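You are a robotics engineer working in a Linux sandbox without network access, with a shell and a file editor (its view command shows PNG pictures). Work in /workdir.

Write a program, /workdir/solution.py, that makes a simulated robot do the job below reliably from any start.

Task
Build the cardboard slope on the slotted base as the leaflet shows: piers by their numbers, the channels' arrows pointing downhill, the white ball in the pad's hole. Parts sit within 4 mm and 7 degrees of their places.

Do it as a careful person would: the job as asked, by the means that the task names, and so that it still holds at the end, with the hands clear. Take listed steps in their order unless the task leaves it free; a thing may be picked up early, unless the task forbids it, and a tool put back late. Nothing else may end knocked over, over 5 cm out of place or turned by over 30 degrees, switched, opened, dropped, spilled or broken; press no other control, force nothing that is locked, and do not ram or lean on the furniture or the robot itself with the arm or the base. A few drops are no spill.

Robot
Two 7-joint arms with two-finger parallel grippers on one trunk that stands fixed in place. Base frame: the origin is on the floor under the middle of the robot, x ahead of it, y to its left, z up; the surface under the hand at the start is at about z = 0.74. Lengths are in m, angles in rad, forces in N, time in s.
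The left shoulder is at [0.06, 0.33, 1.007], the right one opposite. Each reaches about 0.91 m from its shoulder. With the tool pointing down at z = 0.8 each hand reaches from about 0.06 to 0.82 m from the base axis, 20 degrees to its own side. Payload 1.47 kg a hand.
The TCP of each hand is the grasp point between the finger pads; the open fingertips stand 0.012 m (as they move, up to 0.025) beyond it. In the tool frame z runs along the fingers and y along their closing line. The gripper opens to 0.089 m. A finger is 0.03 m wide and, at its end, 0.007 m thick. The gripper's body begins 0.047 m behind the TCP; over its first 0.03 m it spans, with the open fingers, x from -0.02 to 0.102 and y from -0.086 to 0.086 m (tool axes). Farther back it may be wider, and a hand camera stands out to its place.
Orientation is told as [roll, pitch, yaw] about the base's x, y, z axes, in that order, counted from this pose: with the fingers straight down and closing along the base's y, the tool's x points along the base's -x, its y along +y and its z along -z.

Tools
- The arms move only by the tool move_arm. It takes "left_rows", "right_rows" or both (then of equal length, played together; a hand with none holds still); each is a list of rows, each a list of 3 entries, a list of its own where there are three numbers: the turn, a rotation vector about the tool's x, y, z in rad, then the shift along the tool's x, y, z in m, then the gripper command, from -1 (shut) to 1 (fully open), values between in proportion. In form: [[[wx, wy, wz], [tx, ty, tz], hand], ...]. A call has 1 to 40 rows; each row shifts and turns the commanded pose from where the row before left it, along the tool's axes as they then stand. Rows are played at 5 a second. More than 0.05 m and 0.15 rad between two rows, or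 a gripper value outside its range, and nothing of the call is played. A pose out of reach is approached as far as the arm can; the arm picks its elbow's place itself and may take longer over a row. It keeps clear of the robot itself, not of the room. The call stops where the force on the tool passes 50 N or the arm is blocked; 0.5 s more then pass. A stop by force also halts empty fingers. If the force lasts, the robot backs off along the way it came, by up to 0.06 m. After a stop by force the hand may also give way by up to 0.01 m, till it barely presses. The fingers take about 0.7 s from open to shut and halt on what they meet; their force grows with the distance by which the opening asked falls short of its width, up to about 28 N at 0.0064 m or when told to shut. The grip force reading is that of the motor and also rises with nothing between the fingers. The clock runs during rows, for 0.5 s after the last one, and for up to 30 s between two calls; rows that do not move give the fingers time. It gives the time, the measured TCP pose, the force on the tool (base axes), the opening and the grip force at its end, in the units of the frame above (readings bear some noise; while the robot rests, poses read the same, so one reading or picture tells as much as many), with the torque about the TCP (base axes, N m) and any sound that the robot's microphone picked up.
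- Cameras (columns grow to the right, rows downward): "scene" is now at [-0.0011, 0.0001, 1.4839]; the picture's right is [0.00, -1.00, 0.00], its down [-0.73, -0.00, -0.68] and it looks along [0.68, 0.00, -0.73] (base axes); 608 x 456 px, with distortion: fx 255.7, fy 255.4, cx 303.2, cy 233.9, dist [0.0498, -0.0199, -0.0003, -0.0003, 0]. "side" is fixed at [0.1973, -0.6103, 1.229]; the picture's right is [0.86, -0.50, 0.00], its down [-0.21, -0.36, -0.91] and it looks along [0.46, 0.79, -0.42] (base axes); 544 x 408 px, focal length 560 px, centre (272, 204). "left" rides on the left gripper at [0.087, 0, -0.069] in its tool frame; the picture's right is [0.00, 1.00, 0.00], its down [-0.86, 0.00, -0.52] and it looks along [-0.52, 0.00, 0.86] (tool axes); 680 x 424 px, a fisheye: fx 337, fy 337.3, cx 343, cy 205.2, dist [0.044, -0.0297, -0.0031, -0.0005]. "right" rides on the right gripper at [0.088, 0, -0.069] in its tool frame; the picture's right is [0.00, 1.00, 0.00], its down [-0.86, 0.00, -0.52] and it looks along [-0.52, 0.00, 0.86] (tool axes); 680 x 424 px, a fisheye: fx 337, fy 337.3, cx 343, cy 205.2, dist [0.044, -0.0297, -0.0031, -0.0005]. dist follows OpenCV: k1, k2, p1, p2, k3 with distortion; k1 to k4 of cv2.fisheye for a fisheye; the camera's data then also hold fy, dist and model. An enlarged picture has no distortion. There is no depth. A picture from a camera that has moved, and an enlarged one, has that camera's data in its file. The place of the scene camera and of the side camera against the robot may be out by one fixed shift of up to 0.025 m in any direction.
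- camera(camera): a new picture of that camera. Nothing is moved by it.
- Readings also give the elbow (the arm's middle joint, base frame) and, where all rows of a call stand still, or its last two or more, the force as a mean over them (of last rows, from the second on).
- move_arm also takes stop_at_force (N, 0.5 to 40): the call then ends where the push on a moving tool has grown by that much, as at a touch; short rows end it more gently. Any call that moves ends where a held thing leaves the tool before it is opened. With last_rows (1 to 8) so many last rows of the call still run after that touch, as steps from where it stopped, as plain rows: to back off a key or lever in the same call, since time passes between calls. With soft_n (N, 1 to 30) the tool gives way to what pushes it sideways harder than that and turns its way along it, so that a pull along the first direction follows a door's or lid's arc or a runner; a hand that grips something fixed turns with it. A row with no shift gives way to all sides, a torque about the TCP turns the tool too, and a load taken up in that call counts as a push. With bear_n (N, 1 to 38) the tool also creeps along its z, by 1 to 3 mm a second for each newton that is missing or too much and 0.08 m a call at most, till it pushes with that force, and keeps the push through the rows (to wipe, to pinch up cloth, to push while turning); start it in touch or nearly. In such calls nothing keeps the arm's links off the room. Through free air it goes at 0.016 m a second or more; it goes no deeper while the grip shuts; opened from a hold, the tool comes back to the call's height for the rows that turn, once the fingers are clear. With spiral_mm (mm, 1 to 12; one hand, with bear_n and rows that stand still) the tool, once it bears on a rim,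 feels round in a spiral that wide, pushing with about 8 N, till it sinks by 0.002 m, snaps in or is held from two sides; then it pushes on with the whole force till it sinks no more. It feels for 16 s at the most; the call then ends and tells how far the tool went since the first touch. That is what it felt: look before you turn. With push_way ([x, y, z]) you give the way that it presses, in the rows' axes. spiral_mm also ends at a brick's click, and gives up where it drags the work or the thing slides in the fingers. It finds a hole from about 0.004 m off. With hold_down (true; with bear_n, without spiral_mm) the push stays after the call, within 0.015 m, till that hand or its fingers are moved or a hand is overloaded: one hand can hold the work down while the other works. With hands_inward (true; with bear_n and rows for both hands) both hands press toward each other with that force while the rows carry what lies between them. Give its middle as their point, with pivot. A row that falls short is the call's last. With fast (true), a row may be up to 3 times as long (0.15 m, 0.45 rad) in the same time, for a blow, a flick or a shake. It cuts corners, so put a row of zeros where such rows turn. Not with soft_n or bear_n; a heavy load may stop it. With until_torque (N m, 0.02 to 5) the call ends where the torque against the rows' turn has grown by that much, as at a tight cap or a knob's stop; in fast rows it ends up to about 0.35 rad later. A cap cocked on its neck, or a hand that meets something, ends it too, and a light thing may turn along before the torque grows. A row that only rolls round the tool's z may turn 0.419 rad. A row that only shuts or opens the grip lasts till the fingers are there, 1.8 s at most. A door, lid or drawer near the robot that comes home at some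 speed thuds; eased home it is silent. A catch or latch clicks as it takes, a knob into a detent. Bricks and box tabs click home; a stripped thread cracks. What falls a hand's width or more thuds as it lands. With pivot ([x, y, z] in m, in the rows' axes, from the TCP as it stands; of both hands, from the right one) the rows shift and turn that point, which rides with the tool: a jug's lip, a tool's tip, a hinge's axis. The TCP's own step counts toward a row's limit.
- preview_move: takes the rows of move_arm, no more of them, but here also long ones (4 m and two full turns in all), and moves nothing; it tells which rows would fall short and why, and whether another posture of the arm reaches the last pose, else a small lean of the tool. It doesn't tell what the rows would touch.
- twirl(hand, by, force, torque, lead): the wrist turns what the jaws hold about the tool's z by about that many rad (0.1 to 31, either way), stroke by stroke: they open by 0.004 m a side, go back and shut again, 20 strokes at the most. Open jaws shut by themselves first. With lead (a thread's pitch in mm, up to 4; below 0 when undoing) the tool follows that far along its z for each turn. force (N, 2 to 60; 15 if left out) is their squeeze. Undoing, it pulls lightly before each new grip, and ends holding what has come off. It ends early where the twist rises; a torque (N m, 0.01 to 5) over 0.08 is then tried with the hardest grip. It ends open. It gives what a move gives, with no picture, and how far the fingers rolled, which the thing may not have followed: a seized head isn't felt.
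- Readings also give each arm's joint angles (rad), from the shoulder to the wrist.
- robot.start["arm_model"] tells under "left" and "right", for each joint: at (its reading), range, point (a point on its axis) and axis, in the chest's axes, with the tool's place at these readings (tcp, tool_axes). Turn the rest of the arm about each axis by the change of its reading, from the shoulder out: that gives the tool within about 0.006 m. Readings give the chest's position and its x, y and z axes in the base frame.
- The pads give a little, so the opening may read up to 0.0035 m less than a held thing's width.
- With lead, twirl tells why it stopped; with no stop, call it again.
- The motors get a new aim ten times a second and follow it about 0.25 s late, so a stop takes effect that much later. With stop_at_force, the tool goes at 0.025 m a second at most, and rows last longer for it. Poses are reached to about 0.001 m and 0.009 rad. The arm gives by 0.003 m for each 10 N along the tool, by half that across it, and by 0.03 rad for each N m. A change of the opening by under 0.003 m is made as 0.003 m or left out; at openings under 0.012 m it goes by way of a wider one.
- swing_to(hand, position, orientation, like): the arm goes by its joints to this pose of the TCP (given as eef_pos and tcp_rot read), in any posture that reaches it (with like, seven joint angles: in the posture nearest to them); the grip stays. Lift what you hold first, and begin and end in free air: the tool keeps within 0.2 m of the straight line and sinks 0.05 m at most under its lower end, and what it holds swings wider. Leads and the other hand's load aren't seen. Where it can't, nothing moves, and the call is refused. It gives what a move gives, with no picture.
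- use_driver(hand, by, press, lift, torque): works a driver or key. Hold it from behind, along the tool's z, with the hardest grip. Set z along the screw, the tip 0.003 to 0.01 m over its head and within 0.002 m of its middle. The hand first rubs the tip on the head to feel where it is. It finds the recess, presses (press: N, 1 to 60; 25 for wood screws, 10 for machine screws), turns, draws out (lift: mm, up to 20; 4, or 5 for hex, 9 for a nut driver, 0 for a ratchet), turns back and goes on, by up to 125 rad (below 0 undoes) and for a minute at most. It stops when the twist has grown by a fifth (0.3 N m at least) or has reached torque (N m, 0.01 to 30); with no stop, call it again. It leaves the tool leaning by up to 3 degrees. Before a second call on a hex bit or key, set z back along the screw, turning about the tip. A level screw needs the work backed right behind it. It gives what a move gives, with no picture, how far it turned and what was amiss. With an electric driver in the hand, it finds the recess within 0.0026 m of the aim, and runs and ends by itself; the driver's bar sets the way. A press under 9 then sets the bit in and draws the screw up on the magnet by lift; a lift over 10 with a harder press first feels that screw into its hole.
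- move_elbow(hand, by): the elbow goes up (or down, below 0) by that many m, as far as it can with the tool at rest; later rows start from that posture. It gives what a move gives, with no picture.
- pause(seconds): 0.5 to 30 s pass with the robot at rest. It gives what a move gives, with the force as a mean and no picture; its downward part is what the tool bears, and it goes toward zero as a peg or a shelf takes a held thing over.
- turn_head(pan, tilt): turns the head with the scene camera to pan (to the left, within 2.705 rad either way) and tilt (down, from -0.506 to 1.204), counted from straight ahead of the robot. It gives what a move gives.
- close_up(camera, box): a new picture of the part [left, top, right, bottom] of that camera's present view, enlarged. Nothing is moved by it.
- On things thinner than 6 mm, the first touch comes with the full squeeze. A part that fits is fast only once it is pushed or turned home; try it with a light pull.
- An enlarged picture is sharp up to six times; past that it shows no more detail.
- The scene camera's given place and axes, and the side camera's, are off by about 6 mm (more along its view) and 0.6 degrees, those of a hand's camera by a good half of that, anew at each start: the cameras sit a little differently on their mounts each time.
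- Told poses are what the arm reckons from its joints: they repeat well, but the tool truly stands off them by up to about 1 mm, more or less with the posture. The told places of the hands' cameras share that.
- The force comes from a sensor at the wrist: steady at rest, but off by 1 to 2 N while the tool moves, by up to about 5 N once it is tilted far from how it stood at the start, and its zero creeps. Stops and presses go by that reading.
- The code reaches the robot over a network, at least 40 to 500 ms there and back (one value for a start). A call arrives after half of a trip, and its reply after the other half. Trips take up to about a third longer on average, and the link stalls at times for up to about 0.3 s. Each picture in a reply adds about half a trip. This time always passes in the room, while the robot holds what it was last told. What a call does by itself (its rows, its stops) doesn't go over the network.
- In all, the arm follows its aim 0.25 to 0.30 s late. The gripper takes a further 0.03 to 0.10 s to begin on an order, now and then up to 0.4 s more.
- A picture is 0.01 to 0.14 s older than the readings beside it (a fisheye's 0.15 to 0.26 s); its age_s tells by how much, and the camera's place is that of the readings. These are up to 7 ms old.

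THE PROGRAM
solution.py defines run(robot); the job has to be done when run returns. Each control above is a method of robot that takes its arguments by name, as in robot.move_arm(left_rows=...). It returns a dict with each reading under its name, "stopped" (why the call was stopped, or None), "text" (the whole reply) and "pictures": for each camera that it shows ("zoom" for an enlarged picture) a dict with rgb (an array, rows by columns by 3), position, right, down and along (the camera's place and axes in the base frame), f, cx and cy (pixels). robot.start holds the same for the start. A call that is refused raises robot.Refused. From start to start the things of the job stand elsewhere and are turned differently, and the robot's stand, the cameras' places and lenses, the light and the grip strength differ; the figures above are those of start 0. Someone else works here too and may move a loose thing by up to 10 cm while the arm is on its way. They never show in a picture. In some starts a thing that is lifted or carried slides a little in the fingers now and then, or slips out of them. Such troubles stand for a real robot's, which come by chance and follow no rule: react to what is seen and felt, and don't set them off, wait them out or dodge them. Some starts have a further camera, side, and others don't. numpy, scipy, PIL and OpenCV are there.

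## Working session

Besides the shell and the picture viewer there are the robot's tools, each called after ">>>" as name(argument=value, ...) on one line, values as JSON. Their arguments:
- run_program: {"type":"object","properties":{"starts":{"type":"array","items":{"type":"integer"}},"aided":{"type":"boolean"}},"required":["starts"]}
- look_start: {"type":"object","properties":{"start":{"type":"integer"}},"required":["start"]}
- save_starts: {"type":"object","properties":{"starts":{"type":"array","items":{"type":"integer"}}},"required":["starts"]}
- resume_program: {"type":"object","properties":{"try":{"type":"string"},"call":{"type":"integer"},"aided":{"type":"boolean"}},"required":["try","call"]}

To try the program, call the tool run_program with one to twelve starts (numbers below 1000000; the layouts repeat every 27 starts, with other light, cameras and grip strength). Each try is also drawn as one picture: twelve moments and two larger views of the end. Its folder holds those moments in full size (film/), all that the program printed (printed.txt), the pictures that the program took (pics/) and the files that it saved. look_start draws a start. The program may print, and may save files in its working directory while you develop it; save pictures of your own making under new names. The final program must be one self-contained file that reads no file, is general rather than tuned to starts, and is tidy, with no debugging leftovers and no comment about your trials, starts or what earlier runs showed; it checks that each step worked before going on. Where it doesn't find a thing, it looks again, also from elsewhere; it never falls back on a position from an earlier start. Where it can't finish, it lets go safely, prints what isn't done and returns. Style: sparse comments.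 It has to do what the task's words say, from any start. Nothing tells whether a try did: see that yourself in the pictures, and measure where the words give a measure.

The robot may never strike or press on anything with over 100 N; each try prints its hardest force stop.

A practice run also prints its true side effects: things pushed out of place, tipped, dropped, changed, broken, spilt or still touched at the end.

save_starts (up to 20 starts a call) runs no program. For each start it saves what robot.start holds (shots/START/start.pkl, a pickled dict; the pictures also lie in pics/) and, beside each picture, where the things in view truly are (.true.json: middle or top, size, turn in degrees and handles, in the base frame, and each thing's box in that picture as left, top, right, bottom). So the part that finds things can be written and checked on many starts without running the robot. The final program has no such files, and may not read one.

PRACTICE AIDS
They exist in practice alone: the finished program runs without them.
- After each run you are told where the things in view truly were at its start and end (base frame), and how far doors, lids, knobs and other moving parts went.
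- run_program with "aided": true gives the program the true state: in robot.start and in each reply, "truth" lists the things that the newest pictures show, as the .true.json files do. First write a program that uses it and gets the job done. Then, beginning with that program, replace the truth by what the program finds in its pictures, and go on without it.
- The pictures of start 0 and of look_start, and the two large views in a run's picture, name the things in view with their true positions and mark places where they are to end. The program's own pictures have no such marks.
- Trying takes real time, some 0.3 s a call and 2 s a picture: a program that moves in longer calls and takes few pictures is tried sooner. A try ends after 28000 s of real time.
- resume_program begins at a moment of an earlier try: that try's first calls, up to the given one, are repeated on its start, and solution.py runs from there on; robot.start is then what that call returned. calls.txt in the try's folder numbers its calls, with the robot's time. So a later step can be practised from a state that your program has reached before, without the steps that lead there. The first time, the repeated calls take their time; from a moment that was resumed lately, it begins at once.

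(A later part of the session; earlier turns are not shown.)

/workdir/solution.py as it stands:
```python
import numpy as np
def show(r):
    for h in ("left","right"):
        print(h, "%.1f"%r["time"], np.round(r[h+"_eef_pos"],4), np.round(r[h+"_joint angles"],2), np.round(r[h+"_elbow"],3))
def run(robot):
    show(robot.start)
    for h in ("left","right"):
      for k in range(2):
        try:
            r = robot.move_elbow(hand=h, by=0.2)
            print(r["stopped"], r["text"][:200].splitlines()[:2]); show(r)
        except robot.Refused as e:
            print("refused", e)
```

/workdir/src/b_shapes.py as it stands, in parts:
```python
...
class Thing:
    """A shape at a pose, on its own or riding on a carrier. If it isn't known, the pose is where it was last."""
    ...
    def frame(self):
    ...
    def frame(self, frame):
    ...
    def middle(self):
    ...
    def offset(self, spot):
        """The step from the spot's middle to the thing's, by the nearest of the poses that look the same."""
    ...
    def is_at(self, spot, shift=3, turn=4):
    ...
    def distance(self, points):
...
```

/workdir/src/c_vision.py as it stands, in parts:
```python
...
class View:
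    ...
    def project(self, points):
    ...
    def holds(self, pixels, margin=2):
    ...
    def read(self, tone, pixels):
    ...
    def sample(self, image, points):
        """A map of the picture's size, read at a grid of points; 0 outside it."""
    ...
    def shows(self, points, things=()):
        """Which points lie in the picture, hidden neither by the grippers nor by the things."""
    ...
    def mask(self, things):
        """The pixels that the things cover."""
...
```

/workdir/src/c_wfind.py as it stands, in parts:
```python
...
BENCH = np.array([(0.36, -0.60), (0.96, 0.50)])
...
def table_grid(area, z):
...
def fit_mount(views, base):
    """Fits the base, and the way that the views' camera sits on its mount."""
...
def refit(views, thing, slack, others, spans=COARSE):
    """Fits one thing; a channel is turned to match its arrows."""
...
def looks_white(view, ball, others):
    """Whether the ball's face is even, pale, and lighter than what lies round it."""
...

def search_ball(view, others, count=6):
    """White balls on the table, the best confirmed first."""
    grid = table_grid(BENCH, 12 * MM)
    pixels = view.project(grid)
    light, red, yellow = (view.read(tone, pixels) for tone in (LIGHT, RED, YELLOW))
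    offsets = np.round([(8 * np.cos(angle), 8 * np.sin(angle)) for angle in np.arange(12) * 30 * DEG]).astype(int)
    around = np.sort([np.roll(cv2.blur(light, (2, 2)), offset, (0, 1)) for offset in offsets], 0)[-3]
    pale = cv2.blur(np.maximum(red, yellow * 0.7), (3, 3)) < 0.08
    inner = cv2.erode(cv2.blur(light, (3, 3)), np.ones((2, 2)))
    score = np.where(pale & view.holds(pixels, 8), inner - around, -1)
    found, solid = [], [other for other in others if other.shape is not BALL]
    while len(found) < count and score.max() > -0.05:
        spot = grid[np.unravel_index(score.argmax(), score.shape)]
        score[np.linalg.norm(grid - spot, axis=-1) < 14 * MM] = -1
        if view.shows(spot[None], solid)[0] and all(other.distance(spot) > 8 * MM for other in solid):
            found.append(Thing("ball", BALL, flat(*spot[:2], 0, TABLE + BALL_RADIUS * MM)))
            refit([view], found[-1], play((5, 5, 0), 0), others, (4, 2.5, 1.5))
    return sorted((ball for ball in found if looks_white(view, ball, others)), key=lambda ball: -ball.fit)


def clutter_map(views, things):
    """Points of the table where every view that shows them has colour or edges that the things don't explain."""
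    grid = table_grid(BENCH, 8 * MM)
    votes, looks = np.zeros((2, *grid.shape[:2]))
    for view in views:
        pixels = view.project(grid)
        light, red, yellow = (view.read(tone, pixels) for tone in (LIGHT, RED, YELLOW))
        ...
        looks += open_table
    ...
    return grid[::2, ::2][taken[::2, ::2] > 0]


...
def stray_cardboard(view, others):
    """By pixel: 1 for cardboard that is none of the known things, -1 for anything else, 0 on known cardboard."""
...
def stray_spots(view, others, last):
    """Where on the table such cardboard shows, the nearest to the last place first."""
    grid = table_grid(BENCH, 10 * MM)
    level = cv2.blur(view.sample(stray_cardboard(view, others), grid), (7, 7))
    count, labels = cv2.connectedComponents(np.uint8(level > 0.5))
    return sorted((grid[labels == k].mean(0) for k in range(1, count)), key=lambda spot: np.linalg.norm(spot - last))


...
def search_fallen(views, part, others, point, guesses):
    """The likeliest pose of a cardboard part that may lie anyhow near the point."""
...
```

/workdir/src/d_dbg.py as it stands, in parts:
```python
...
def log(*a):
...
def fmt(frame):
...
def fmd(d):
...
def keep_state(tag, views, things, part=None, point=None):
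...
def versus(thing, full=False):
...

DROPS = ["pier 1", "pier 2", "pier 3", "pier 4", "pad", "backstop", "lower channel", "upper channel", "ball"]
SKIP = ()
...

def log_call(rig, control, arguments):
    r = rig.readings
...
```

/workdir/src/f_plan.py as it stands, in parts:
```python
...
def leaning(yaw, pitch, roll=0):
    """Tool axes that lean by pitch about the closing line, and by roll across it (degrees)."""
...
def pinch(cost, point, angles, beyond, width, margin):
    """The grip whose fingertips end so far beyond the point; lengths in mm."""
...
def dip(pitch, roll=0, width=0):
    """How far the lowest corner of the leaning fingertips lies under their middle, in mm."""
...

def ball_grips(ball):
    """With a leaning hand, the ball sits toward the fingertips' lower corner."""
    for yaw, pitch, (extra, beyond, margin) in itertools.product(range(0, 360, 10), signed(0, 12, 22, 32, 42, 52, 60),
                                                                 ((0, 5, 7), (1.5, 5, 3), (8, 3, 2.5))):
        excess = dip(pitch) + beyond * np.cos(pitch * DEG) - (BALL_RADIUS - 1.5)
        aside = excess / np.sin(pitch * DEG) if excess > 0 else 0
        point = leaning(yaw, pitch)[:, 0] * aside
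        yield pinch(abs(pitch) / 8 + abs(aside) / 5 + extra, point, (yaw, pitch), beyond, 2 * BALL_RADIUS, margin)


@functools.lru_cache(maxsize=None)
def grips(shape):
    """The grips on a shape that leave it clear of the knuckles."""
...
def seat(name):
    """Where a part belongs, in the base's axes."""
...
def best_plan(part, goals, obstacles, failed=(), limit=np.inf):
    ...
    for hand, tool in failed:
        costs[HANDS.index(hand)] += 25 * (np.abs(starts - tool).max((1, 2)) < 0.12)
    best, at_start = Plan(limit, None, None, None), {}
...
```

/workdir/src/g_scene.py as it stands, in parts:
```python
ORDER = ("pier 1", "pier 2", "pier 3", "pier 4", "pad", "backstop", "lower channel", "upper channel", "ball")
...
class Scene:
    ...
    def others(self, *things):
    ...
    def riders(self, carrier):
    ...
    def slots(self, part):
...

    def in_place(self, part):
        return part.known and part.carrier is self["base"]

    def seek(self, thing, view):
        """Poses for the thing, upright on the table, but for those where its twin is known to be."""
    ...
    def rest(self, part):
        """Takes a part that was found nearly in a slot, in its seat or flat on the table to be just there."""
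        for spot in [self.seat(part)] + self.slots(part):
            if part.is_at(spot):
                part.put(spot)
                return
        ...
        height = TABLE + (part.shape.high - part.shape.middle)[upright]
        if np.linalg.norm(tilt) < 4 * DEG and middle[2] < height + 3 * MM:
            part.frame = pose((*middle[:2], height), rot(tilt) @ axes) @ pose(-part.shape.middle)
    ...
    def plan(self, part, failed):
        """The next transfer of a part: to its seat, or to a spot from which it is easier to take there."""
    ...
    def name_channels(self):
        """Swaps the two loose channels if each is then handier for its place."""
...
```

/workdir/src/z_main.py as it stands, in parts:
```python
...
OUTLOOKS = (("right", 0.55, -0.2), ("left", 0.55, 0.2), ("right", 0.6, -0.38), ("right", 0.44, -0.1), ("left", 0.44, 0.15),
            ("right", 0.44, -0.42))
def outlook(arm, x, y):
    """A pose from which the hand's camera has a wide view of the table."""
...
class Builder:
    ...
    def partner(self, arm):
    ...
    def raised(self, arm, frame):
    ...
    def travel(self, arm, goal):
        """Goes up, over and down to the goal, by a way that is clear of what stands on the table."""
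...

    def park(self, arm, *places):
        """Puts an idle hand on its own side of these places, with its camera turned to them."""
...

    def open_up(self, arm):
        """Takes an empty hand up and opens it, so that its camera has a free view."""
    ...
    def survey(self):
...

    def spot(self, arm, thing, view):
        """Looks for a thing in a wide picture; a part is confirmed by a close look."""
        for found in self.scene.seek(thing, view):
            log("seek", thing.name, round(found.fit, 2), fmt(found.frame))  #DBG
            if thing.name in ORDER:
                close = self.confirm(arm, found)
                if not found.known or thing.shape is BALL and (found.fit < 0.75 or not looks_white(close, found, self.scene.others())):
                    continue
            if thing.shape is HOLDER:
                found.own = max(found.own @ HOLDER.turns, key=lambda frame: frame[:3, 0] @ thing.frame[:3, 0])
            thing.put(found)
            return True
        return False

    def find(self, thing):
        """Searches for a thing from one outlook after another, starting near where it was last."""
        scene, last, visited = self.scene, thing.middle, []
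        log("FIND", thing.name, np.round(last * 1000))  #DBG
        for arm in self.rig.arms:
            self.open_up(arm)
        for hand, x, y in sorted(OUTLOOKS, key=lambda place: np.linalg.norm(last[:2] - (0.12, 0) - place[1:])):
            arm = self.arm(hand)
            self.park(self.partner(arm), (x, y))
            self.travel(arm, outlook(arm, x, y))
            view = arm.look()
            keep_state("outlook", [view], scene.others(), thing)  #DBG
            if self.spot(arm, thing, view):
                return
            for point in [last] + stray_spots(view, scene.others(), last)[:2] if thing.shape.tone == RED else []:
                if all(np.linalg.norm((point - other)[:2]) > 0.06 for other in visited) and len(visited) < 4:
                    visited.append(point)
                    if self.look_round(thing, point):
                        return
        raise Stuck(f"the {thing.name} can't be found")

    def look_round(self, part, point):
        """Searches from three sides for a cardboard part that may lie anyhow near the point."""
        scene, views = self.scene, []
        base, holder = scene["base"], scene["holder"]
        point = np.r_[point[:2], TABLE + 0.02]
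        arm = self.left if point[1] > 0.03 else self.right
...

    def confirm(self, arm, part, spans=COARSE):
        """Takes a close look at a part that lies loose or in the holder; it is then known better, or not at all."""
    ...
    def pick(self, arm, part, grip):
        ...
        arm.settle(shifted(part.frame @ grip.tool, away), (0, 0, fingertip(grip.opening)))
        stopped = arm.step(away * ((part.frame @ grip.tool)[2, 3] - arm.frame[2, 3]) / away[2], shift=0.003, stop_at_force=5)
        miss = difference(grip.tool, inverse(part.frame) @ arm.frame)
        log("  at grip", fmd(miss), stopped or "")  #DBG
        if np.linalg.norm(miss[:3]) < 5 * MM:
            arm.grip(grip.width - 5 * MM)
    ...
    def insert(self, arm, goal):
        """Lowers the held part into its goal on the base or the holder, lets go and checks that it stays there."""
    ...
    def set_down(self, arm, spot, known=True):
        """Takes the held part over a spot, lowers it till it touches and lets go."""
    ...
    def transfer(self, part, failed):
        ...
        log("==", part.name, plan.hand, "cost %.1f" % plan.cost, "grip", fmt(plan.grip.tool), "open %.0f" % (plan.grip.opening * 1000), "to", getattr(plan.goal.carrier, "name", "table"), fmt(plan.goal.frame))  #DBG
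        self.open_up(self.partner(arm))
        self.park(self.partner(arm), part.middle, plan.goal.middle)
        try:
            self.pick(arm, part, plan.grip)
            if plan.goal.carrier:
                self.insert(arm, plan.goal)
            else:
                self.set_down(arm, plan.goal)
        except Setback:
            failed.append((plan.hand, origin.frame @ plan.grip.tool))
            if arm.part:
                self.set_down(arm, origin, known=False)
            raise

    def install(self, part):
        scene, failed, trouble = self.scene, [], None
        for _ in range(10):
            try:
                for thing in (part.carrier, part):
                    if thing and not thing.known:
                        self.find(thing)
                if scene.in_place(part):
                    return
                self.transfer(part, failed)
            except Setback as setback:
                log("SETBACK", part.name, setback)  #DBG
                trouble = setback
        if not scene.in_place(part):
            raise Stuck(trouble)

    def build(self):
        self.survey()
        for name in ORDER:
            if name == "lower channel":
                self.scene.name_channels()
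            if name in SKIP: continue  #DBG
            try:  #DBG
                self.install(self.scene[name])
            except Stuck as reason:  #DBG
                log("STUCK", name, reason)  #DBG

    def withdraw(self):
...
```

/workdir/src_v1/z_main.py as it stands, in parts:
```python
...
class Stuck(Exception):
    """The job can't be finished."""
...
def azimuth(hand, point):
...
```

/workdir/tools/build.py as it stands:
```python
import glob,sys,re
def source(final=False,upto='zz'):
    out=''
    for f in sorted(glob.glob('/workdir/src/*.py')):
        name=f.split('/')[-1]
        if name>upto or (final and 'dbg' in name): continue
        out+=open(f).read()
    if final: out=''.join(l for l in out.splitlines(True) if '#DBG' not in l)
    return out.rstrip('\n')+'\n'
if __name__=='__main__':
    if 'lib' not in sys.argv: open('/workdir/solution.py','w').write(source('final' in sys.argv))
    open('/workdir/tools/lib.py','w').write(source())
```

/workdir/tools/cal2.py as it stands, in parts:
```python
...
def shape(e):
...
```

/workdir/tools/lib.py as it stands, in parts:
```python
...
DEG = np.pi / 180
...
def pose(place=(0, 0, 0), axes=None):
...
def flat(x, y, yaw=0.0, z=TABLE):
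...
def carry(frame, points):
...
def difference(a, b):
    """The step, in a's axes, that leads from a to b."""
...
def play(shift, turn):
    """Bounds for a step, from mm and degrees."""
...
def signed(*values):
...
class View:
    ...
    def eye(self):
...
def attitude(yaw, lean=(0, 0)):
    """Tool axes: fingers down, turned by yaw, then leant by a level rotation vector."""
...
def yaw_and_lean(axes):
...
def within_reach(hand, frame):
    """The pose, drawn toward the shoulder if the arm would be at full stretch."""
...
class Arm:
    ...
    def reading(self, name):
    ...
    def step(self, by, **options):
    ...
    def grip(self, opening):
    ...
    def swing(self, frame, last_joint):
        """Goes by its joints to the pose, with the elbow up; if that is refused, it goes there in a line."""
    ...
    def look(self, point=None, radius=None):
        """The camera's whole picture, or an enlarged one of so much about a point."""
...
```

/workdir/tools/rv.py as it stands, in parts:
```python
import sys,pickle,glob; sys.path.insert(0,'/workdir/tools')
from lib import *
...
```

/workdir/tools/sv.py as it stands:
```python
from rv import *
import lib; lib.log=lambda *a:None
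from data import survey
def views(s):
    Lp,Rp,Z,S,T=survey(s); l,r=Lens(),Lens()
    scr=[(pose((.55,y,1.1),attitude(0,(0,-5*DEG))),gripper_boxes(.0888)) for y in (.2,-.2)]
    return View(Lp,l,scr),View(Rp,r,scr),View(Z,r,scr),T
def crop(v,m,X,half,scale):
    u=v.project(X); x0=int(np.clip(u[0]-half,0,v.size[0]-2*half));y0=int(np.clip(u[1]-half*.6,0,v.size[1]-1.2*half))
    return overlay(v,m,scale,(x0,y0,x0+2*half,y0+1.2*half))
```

```bash
cd /workdir; python - <<'EOF'
import re
def sub(path, old, new, count=1):
    s=open(path).read()
    assert old in s, (path, old[:60])
    open(path,'w').write(s.replace(old,new,count))
def between(path, a, b, new):
    s=open(path).read()
    i=s.index(a); j=s.index(b,i) if b else len(s)
    open(path,'w').write(s[:i]+new+s[j:])
open('tools/ed.py','w').write('''def sub(path, old, new, count=1):
    path='/workdir/src/'+path
    s=open(path).read()
    assert old in s, (path, old[:60])
    open(path,'w').write(s.replace(old,new,count))
def between(path, a, b, new):
    path='/workdir/src/'+path
    s=open(path).read()
    i=s.index(a); j=s.index(b,i) if b else len(s)
    open(path,'w').write(s[:i]+new+s[j:])
''')
EOF
cat > /tmp/e1.py <<'EOF'
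import sys; sys.path.insert(0,'/workdir/tools')
from ed import *
Z='z_main.py'
between(Z,'    def park(self','    def open_up','''    def unwind(self, arm):
        """Takes an empty hand high up and sets its arm straight, if the elbow has wandered."""
        if abs(arm.reading("joint angles")[2]) > 0.55:
            log("NOTE unwind", arm.hand, arm.reading("joint angles"))  #DBG
            place = np.clip(arm.aim[:3, 3], (0.5, -0.6, 1.05), (0.56, 0.34, 1.1))
            self.travel(arm, within_reach(arm.hand, pose(place, attitude(yaw_and_lean(arm.aim[:3, :3])[0]))))
            arm.swing(arm.aim, arm.reading("joint angles")[6])

    def park(self, arm, *places):
        """Puts an idle hand on its own side of these places, with its camera turned to them."""
        wanted = max(arm.side * place[1] for place in places) + 0.38
        y = np.clip(wanted, 0.1, 0.34 if arm is self.left else 0.56)
        x = np.clip(0.55 - (wanted - y), 0.44, 0.55)
        goal = pose((x, arm.side * y, 1.05), attitude(-arm.side * 90 * DEG, (-arm.side * 15 * DEG, 0)))
        self.open_up(arm)
        self.unwind(arm)
        if np.abs(difference(arm.aim, goal)).max() > 0.04:
            self.travel(arm, goal)

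''')
between(Z,'    def spot(self','    def confirm','''    def spot(self, arm, thing, view):
        """Looks for a thing in a wide picture; a part is confirmed by a close look."""
        for found in self.scene.seek(thing, view):
            log("seek", thing.name, round(found.fit, 2), fmt(found.frame))  #DBG
            if thing.name in ORDER:
                close = self.confirm(arm, found)
                if not found.known or thing.shape is BALL and (found.fit < 0.7 or not looks_white(close, found, self.scene.others())):
                    continue
                self.scene.rest(found)
            if thing.shape is HOLDER:
                found.own = max(found.own @ HOLDER.turns, key=lambda frame: frame[:3, 0] @ thing.frame[:3, 0])
            thing.put(found)
            return True
        return False

    def find(self, thing):
        """Searches for a thing from one outlook after another, starting near where it was last."""
        scene, last, visited = self.scene, thing.middle, []
        log("FIND", thing.name, np.round(last * 1000))  #DBG
        for hand, x, y in sorted(OUTLOOKS, key=lambda place: np.linalg.norm(last[:2] - (0.12, 0) - place[1:])):
            arm = self.arm(hand)
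            self.open_up(arm)
            self.park(self.partner(arm), (x, y))
            self.unwind(arm)
            self.travel(arm, outlook(arm, x, y))
            view = arm.look()
            keep_state("outlook", [view], scene.others(), thing)  #DBG
            if self.spot(arm, thing, view):
                return
            for point in [last] + stray_spots(view, scene.others(), last)[:2] if thing.shape.tone == RED else []:
                if all(np.linalg.norm((point - other)[:2]) > 0.06 for other in visited) and len(visited) < 5:
                    visited.append(point)
                    found = self.look_round(thing, point)
                    if found.fit > 0.15 and (found.fit < 0.35 or np.linalg.norm((found.middle - point)[:2]) > 0.07):
                        found = self.look_round(thing, found.middle)
                    if found.fit > 0.35:
                        scene.rest(found)
                        thing.put(found)
                        return
        raise Stuck(f"the {thing.name} can't be found")

    def look_round(self, part, point):
        """Searches from three sides for a cardboard part that may lie anyhow near the point."""
        scene, views = self.scene, []
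        base, holder = scene["base"], scene["holder"]
        point = np.r_[point[:2], TABLE + 0.02]
        arm = self.left if point[1] > 0.03 else self.right
        self.park(self.partner(arm), point)
        self.unwind(arm)
        for yaw in (azimuth(arm.hand, point) + arm.side * 35 * DEG, 90 * DEG * arm.side, 270 * DEG * arm.side):
            place = np.clip(point + 0.06 * attitude(yaw)[:, 0], (0.44, -0.6, 0.97), (0.66, 0.35, 0.97))
            self.travel(arm, within_reach(arm.hand, pose(place, attitude(yaw))))
            views.append(arm.look(point, 0.15))
        base.frame = self.bases.get(arm, base.frame)
        free = {holder: play((8, 8, 0), (0, 0, 5)), **dict.fromkeys(views, POSE_PLAY)}
        fit(views, [base, holder] + scene.riders(base) + scene.riders(holder), free, scene.others())
        keep_state("fallen", views, scene.others(), part, point)  #DBG
        found = search_fallen(views, part, scene.others(), point, [spot.frame for spot in [scene.seat(part)] + scene.slots(part)])
        log("  fallen", part.name, round(found.fit, 2), fmt(found.frame), versus(found, True))  #DBG
        return found

''')
sub(Z,'''        stopped = arm.step(away * ((part.frame @ grip.tool)[2, 3] - arm.frame[2, 3]) / away[2], shift=0.003, stop_at_force=5)
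''','''        feel = 6 * MM * (top < TABLE + 9 * MM and part.name in CARDS)
        stopped = arm.step(away * ((part.frame @ grip.tool)[2, 3] - arm.frame[2, 3] - feel) / away[2], shift=0.003, stop_at_force=5)
        if feel:
            arm.step(UP * MM)
''')
sub(Z,'''        if np.linalg.norm(miss[:3]) < 5 * MM:''','''        if np.linalg.norm(miss[:3]) < 5 * MM + feel:''')
between(Z,'        self.open_up(self.partner(arm))\n        self.park(self.partner(arm), part.middle',None,'''        try:
            self.park(self.partner(arm), part.middle, plan.goal.middle)
            self.unwind(arm)
            self.pick(arm, part, plan.grip)
            if plan.goal.carrier:
                self.insert(arm, plan.goal)
            else:
                self.set_down(arm, plan.goal)
        except Exception:
            failed.append((plan.hand, origin.frame @ plan.grip.tool))
            if arm.part:
                self.set_down(arm, origin, known=False)
            raise

    def withdraw(self):
        for arm in self.rig.arms:
            with contextlib.suppress(Setback):
                self.park(arm, self.scene["base"].middle)

    def review(self):
        """Looks at what is built from both ends; a part that has left its place is no longer known."""
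        scene, base = self.scene, self.scene["base"]
        self.withdraw()
        views = [arm.look(carry(base.frame, (x, 0, 0.05)), 0.13) for arm in self.rig.arms for x in (-0.1, 0.1)]
        fit(views, [base] + scene.riders(base), dict.fromkeys(views, play(3, 0.3)), scene.others())
        keep_state("review", views, scene.others())  #DBG
        for part in scene.riders(base):
            seen = part.at(part.own, base)
            fit(views, [seen], {seen: play(3, 0 if part.shape is BALL else 3)}, scene.others())
            part.known = seen.fit > 0.35 and seen.is_at(part, 4, 5)
            log("  review" if part.known else "NOTE review", part.name, "%.2f" % seen.fit, fmd(seen.offset(part)))  #DBG

    def build(self):
        scene, failed, turns = self.scene, collections.defaultdict(list), collections.Counter()
        self.survey()
        while scene.missing():
            part = scene.missing()[0]
            turns[part] += 1
            try:
                if turns[part] > 14:
                    raise Stuck(f"the {part.name} won't go in its place")
                if part.name == "lower channel" and turns[part] == 1:
                    scene.name_channels()
                if part.known and part not in scene.others():
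                    self.find(part.carrier)
                elif not part.known:
                    self.find(part)
                else:
                    self.transfer(part, failed[part])
                if not scene.missing():
                    self.review()
            except Setback as setback:
                log("SETBACK", part.name, setback)  #DBG
                print("Trying again:", setback)
                if scene.riders(scene["base"]):
                    self.review()
            except Stuck as reason:  #DBG
                log("STUCK", part.name, reason)  #DBG
                GIVEN_UP.append(part.name)  #DBG


def run(robot):
    builder = Builder(robot)
    try:
        builder.build()
    except Exception as reason:
        log("STUCK", reason, __import__("traceback").format_exc())  #DBG
        builder.withdraw()
        print("Not in place:", ", ".join(part.name for part in builder.scene.missing()), "-", reason)
    else:
        print("The slope is built.")
''')
sub(Z,'''                if not scene.missing():
                    self.review()''','''                if not scene.missing():
                    self.review()''')
G='g_scene.py'
sub(G,'''    def in_place(self, part):
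        return part.known and part.carrier is self["base"]
''','''    def missing(self):
        """The parts that are yet to be built in, in the leaflet's order."""
        if GIVEN_UP: return [self[name] for name in ORDER if self[name] not in self.riders(self["base"]) and name not in GIVEN_UP]  #DBG
        return [self[name] for name in ORDER if self[name] not in self.riders(self["base"])]
''')
sub(G,'''            if part.is_at(spot):
                part.put(spot)''','''            if part.is_at(spot, 5 if part.shape is BALL else 3):
                part.put(spot)''')
sub(G,"if np.linalg.norm(tilt) < 4 * DEG and middle[2] < height + 3 * MM:","if part.shape is not BALL and np.linalg.norm(tilt) < 4 * DEG and middle[2] < height + 3 * MM:")
sub('f_plan.py',"costs[HANDS.index(hand)] += 25 *","costs[HANDS.index(hand)] += 10 *")
between('f_plan.py','def ball_grips','@functools','''def ball_grips(ball):
    """With a leaning hand, the ball sits toward the fingertips' lower corner; beside a wall, toward their side."""
    for yaw, pitch, (extra, beyond, margin) in itertools.product(range(0, 360, 10), signed(0, 12, 22, 32, 42, 52, 60),
                                                                 ((0, 5, 7), (1.5, 5, 3), (8, 3, 2.5))):
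        excess = dip(pitch) + beyond * np.cos(pitch * DEG) - (BALL_RADIUS - 1.5)
        for aside in [excess / np.sin(pitch * DEG) if excess > 0 else 0] + signed(9) * (pitch == 0):
            point = leaning(yaw, pitch)[:, 0] * aside
            cost = abs(pitch) / 8 + abs(aside) / (5 if pitch else 1) + extra
            yield pinch(cost, point, (yaw, pitch), beyond, 2 * BALL_RADIUS, margin)


''')
W='c_wfind.py'
between(W,'def search_ball','def clutter_map','''def pale_spots(view, grid):
    """For a level grid, how much lighter than its surroundings a pale spot of the ball's size is."""
    pixels = view.project(grid)
    light, red, yellow = (view.read(tone, pixels) for tone in (LIGHT, RED, YELLOW))
    offsets = np.round([(8 * np.cos(angle), 8 * np.sin(angle)) for angle in np.arange(12) * 30 * DEG]).astype(int)
    around = np.sort([np.roll(cv2.blur(light, (2, 2)), offset, (0, 1)) for offset in offsets], 0)[-3]
    pale = cv2.blur(np.maximum(red, yellow * 0.7), (3, 3)) < 0.08
    inner = cv2.erode(cv2.blur(light, (3, 3)), np.ones((2, 2)))
    return np.where(pale & view.holds(pixels, 8), inner - around, -1)


def search_ball(view, others):
    """White balls on the table, the base, the holder or the pad, the best confirmed first."""
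    found = []
    for level, count in ((0, 6), (DECK, 9), (DECK + 16, 11)):
        grid = table_grid(BENCH, (level + 12) * MM)
        score = pale_spots(view, grid)
        if level:
            floors = [other.distance(grid - 12 * MM * UP) for other in others if other.shape in (BASE, HOLDER, PAD)]
            score[np.min(floors, 0) > MM] = -1
        while len(found) < count and score.max() > -0.05:
            spot = grid[np.unravel_index(score.argmax(), score.shape)]
            score[np.linalg.norm(grid - spot, axis=-1) < 14 * MM] = -1
            if view.shows(spot[None], others)[0] and all(other.distance(spot) > 6 * MM for other in others):
                found.append(Thing("ball", BALL, flat(*spot[:2], 0, TABLE + (level + BALL_RADIUS) * MM)))
                refit([view], found[-1], play((5, 5, 0), 0), others, (4, 2.5, 1.5))
    return sorted((ball for ball in found if looks_white(view, ball, others)), key=lambda ball: -ball.fit)


''')
sub(W,'''    level = cv2.blur(view.sample(stray_cardboard(view, others), grid), (7, 7))
''','''    evidence = stray_cardboard(view, others)
    evidence[view.mask([other for other in others if other.shape is LEAFLET]) > 0] = -1
    level = cv2.blur(view.sample(evidence, grid), (7, 7))
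''')
D='d_dbg.py'
between(D,'DROPS = [','def log_call','''DROPS = []
GIVEN_UP = []
SEED = 1


def maybe_drop(builder, arm, goal):
    part = arm.part
    if part.name in DROPS:
        DROPS.remove(part.name)
        r = np.random.default_rng(int(abs(builder.rig.robot.start["left_eef_pos"][1]) * 1e5) * 20 + len(DROPS) + 1000003 * SEED)
        way = [arm.aim, builder.raised(arm, arm.aim), builder.raised(arm, goal), goal]
        steps = [f for a, b in zip(way, way[1:]) for f in path(arm.hand, a, b, 0.03, 0.13)]
        k = int(r.random() * (len(steps) - 1))
        arm.go(*steps[:k + 1], shift=0.031, turn=0.131)
        log("NOTE test drop", part.name, k, len(steps))
        arm.opening = arm.width + 4 * MM
        arm.go(*steps[k + 1:k + 6], shift=0.031, turn=0.131)


''')
EOF
python /tmp/e1.py; grep -n "in_place" src/*.py tools/*.py; cat tools/brief.py
```

```text
tools/lib.py:1249:    def in_place(self, part):
tools/lib.py:1642:                if scene.in_place(part):
tools/lib.py:1648:        if not scene.in_place(part):
tools/lib.py:1675:        print("Not done:", ", ".join(name for name in ORDER if not builder.scene.in_place(builder.scene[name])), "-", reason)
tools/t6.py:35:        if S.in_place(part): break
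import sys,glob,re
def nm(n): return {'pier':'P'+n[-1],'pad':'pad','back':'B','lowe':'lo','uppe':'up','ball':'ball'}[n[:4].strip()]
for d in sorted(glob.glob('/workdir/runs/'+sys.argv[1]+'*'),key=lambda d:(d.split('_')[0],int(d.split('start')[-1]))):
    print(d.split('/')[-1],end=':')
    try: L=open(d+'/log.txt').read().splitlines()
    except Exception: print('no log'); continue
    t='';v=''
    for l in L:
        m=re.match(r'    #(\d+) (\d+)s',l)
        if m: t='#'+m.group(1); T=m.group(2)
        m=re.match(r'    #(\d+) view (\d+)',l)
        if m: v=m.group(2)
        if l.startswith('=='):
            m=re.match(r'== (.*) (left|right) cost ([\d.]+)',l); to=l.split(' to ')[1][0]; c=float(m.group(3))
            print(' %s:%s%s%s'%(nm(m.group(1)),m.group(2)[0].upper(),'%.0f'%c if c>12 else '','' if to=='b' else '>'+to),end='')
        elif 'SPIRAL' in l: print('~',end='')
        elif l.startswith('NOTE test drop'): print('\n   DROP'+l.split()[-2],end='')
        elif l.startswith('NOTE unwind'): pass
        elif l.startswith('  fallen'):
            m=re.match(r'  fallen (.*?) ([\d.]+) \[[^\]]*\] \[[^\]]*\](?: vs truth \[([^\]]*)\] (.*))?',l)
            tr=eval(m.group(4)) if m.group(4) else None
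            e=max(abs(float(x)) for x in m.group(3).split()) if tr else -1
            print(' {f%03d %s e%.0f%s}'%(int(v)-2,m.group(2),e,' t%d z%d'%(tr['tilt'],tr['centre'][2]*1000) if tr and e<15 else ''),end='')
        elif l.startswith(('SETBACK','STUCK','NOTE')):
            x=re.sub(r'the (pier \d|pad|backstop|lower channel|upper channel|ball) ?','',l); x=re.sub(r'^(SETBACK|STUCK) (pier \d|pad|backstop|lower channel|upper channel|ball) ',lambda m:'STUCK ' if m.group(1)=='STUCK' else '',x)
            x=x.replace('slipped from the fingers','slip').replace("isn't where it was",'gone').replace('NOTE poor fit in hand','poor').replace('the fingers missed','missed').replace('; the commanded pose is now the measured one','')
            print(' [%s %s]'%(t,re.sub(' +',' ',x).strip()[:90]),end='')
        elif 'TEXT' in l and 'short' in l: print(' [%s short]'%t,end='')
        elif 'inspect' in l and len(sys.argv)>2:
            m=re.search(r'part ([\d.]+) \[([^\]]*)\] \[([^\]]*)\]',l); w=[abs(float(x)) for x in m.group(2).split()]; a=[abs(float(x)) for x in m.group(3).split()]
            if float(m.group(1))<0.55 or max(w)>3.2 or max(a)>3.2: print(' <%s>'%re.sub(' +',' ',m.group(0)[5:]),end='')
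    print('',t,T+'s')
    p=open(d+'/printed.txt').read().strip()
    if p and 'Gimbal' not in p: print('   PRINTED',p[-600:])
```

```bash
cd /workdir; cat > /tmp/e2.py <<'EOF'
import sys; sys.path.insert(0,'/workdir/tools')
from ed import *
Z='z_main.py'
between(Z,'        views = [first]\n','        self.bases[arm]','''        for height in (0.95, 0.98, 0.93):
            views, arm.lens.frame = [first], np.eye(4)
            for yaw, aside in ((90, 0), (180, 0.08), (270, 0.16)):
                spot = (*base.middle[:2] + (0, aside * arm.side), height)
                self.travel(arm, within_reach(arm.hand, pose(spot, attitude(arm.side * yaw * DEG))))
                views.append(arm.look())
            fit_mount(views, base)
            if base.fit > 0.85:
                break
        if base.fit < 0.6:
            raise Stuck("the base can't be measured")
''')
EOF
python /tmp/e2.py; sed -i 's/if S.in_place(part): break/if part.carrier is S["base"]: break/' tools/t6.py; python tools/build.py; python -m pyflakes solution.py 2>&1 | head; cd tools; python t6.py 14 24
```

```text
python3.13: No module named pyflakes
14 p1:L0 w6 l0/0 p2:L0 w6 l0/0 p3:L1 w6 l0/0 p4:L2 w6 l0/0 pd:R1 w50 l0/0 bp:L5 w6 l20/20 ll:R8 w30 l16/24 ul:R1 w30 l0/8 bl:R6 w19 l22/0 3.3s
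24 p1:L0 w6 l0/0 p2:L0 w6 l0/0 p3:L1 w6 l0/0 p4:L3 w6 l0/0 pd:R1 w50 l0/0 bp:L3 w6 l10/10 ll:R1 w30 l0/8 ul:R2 w30 l8/16 bl:R192 w19 l60/0 22.3s
```

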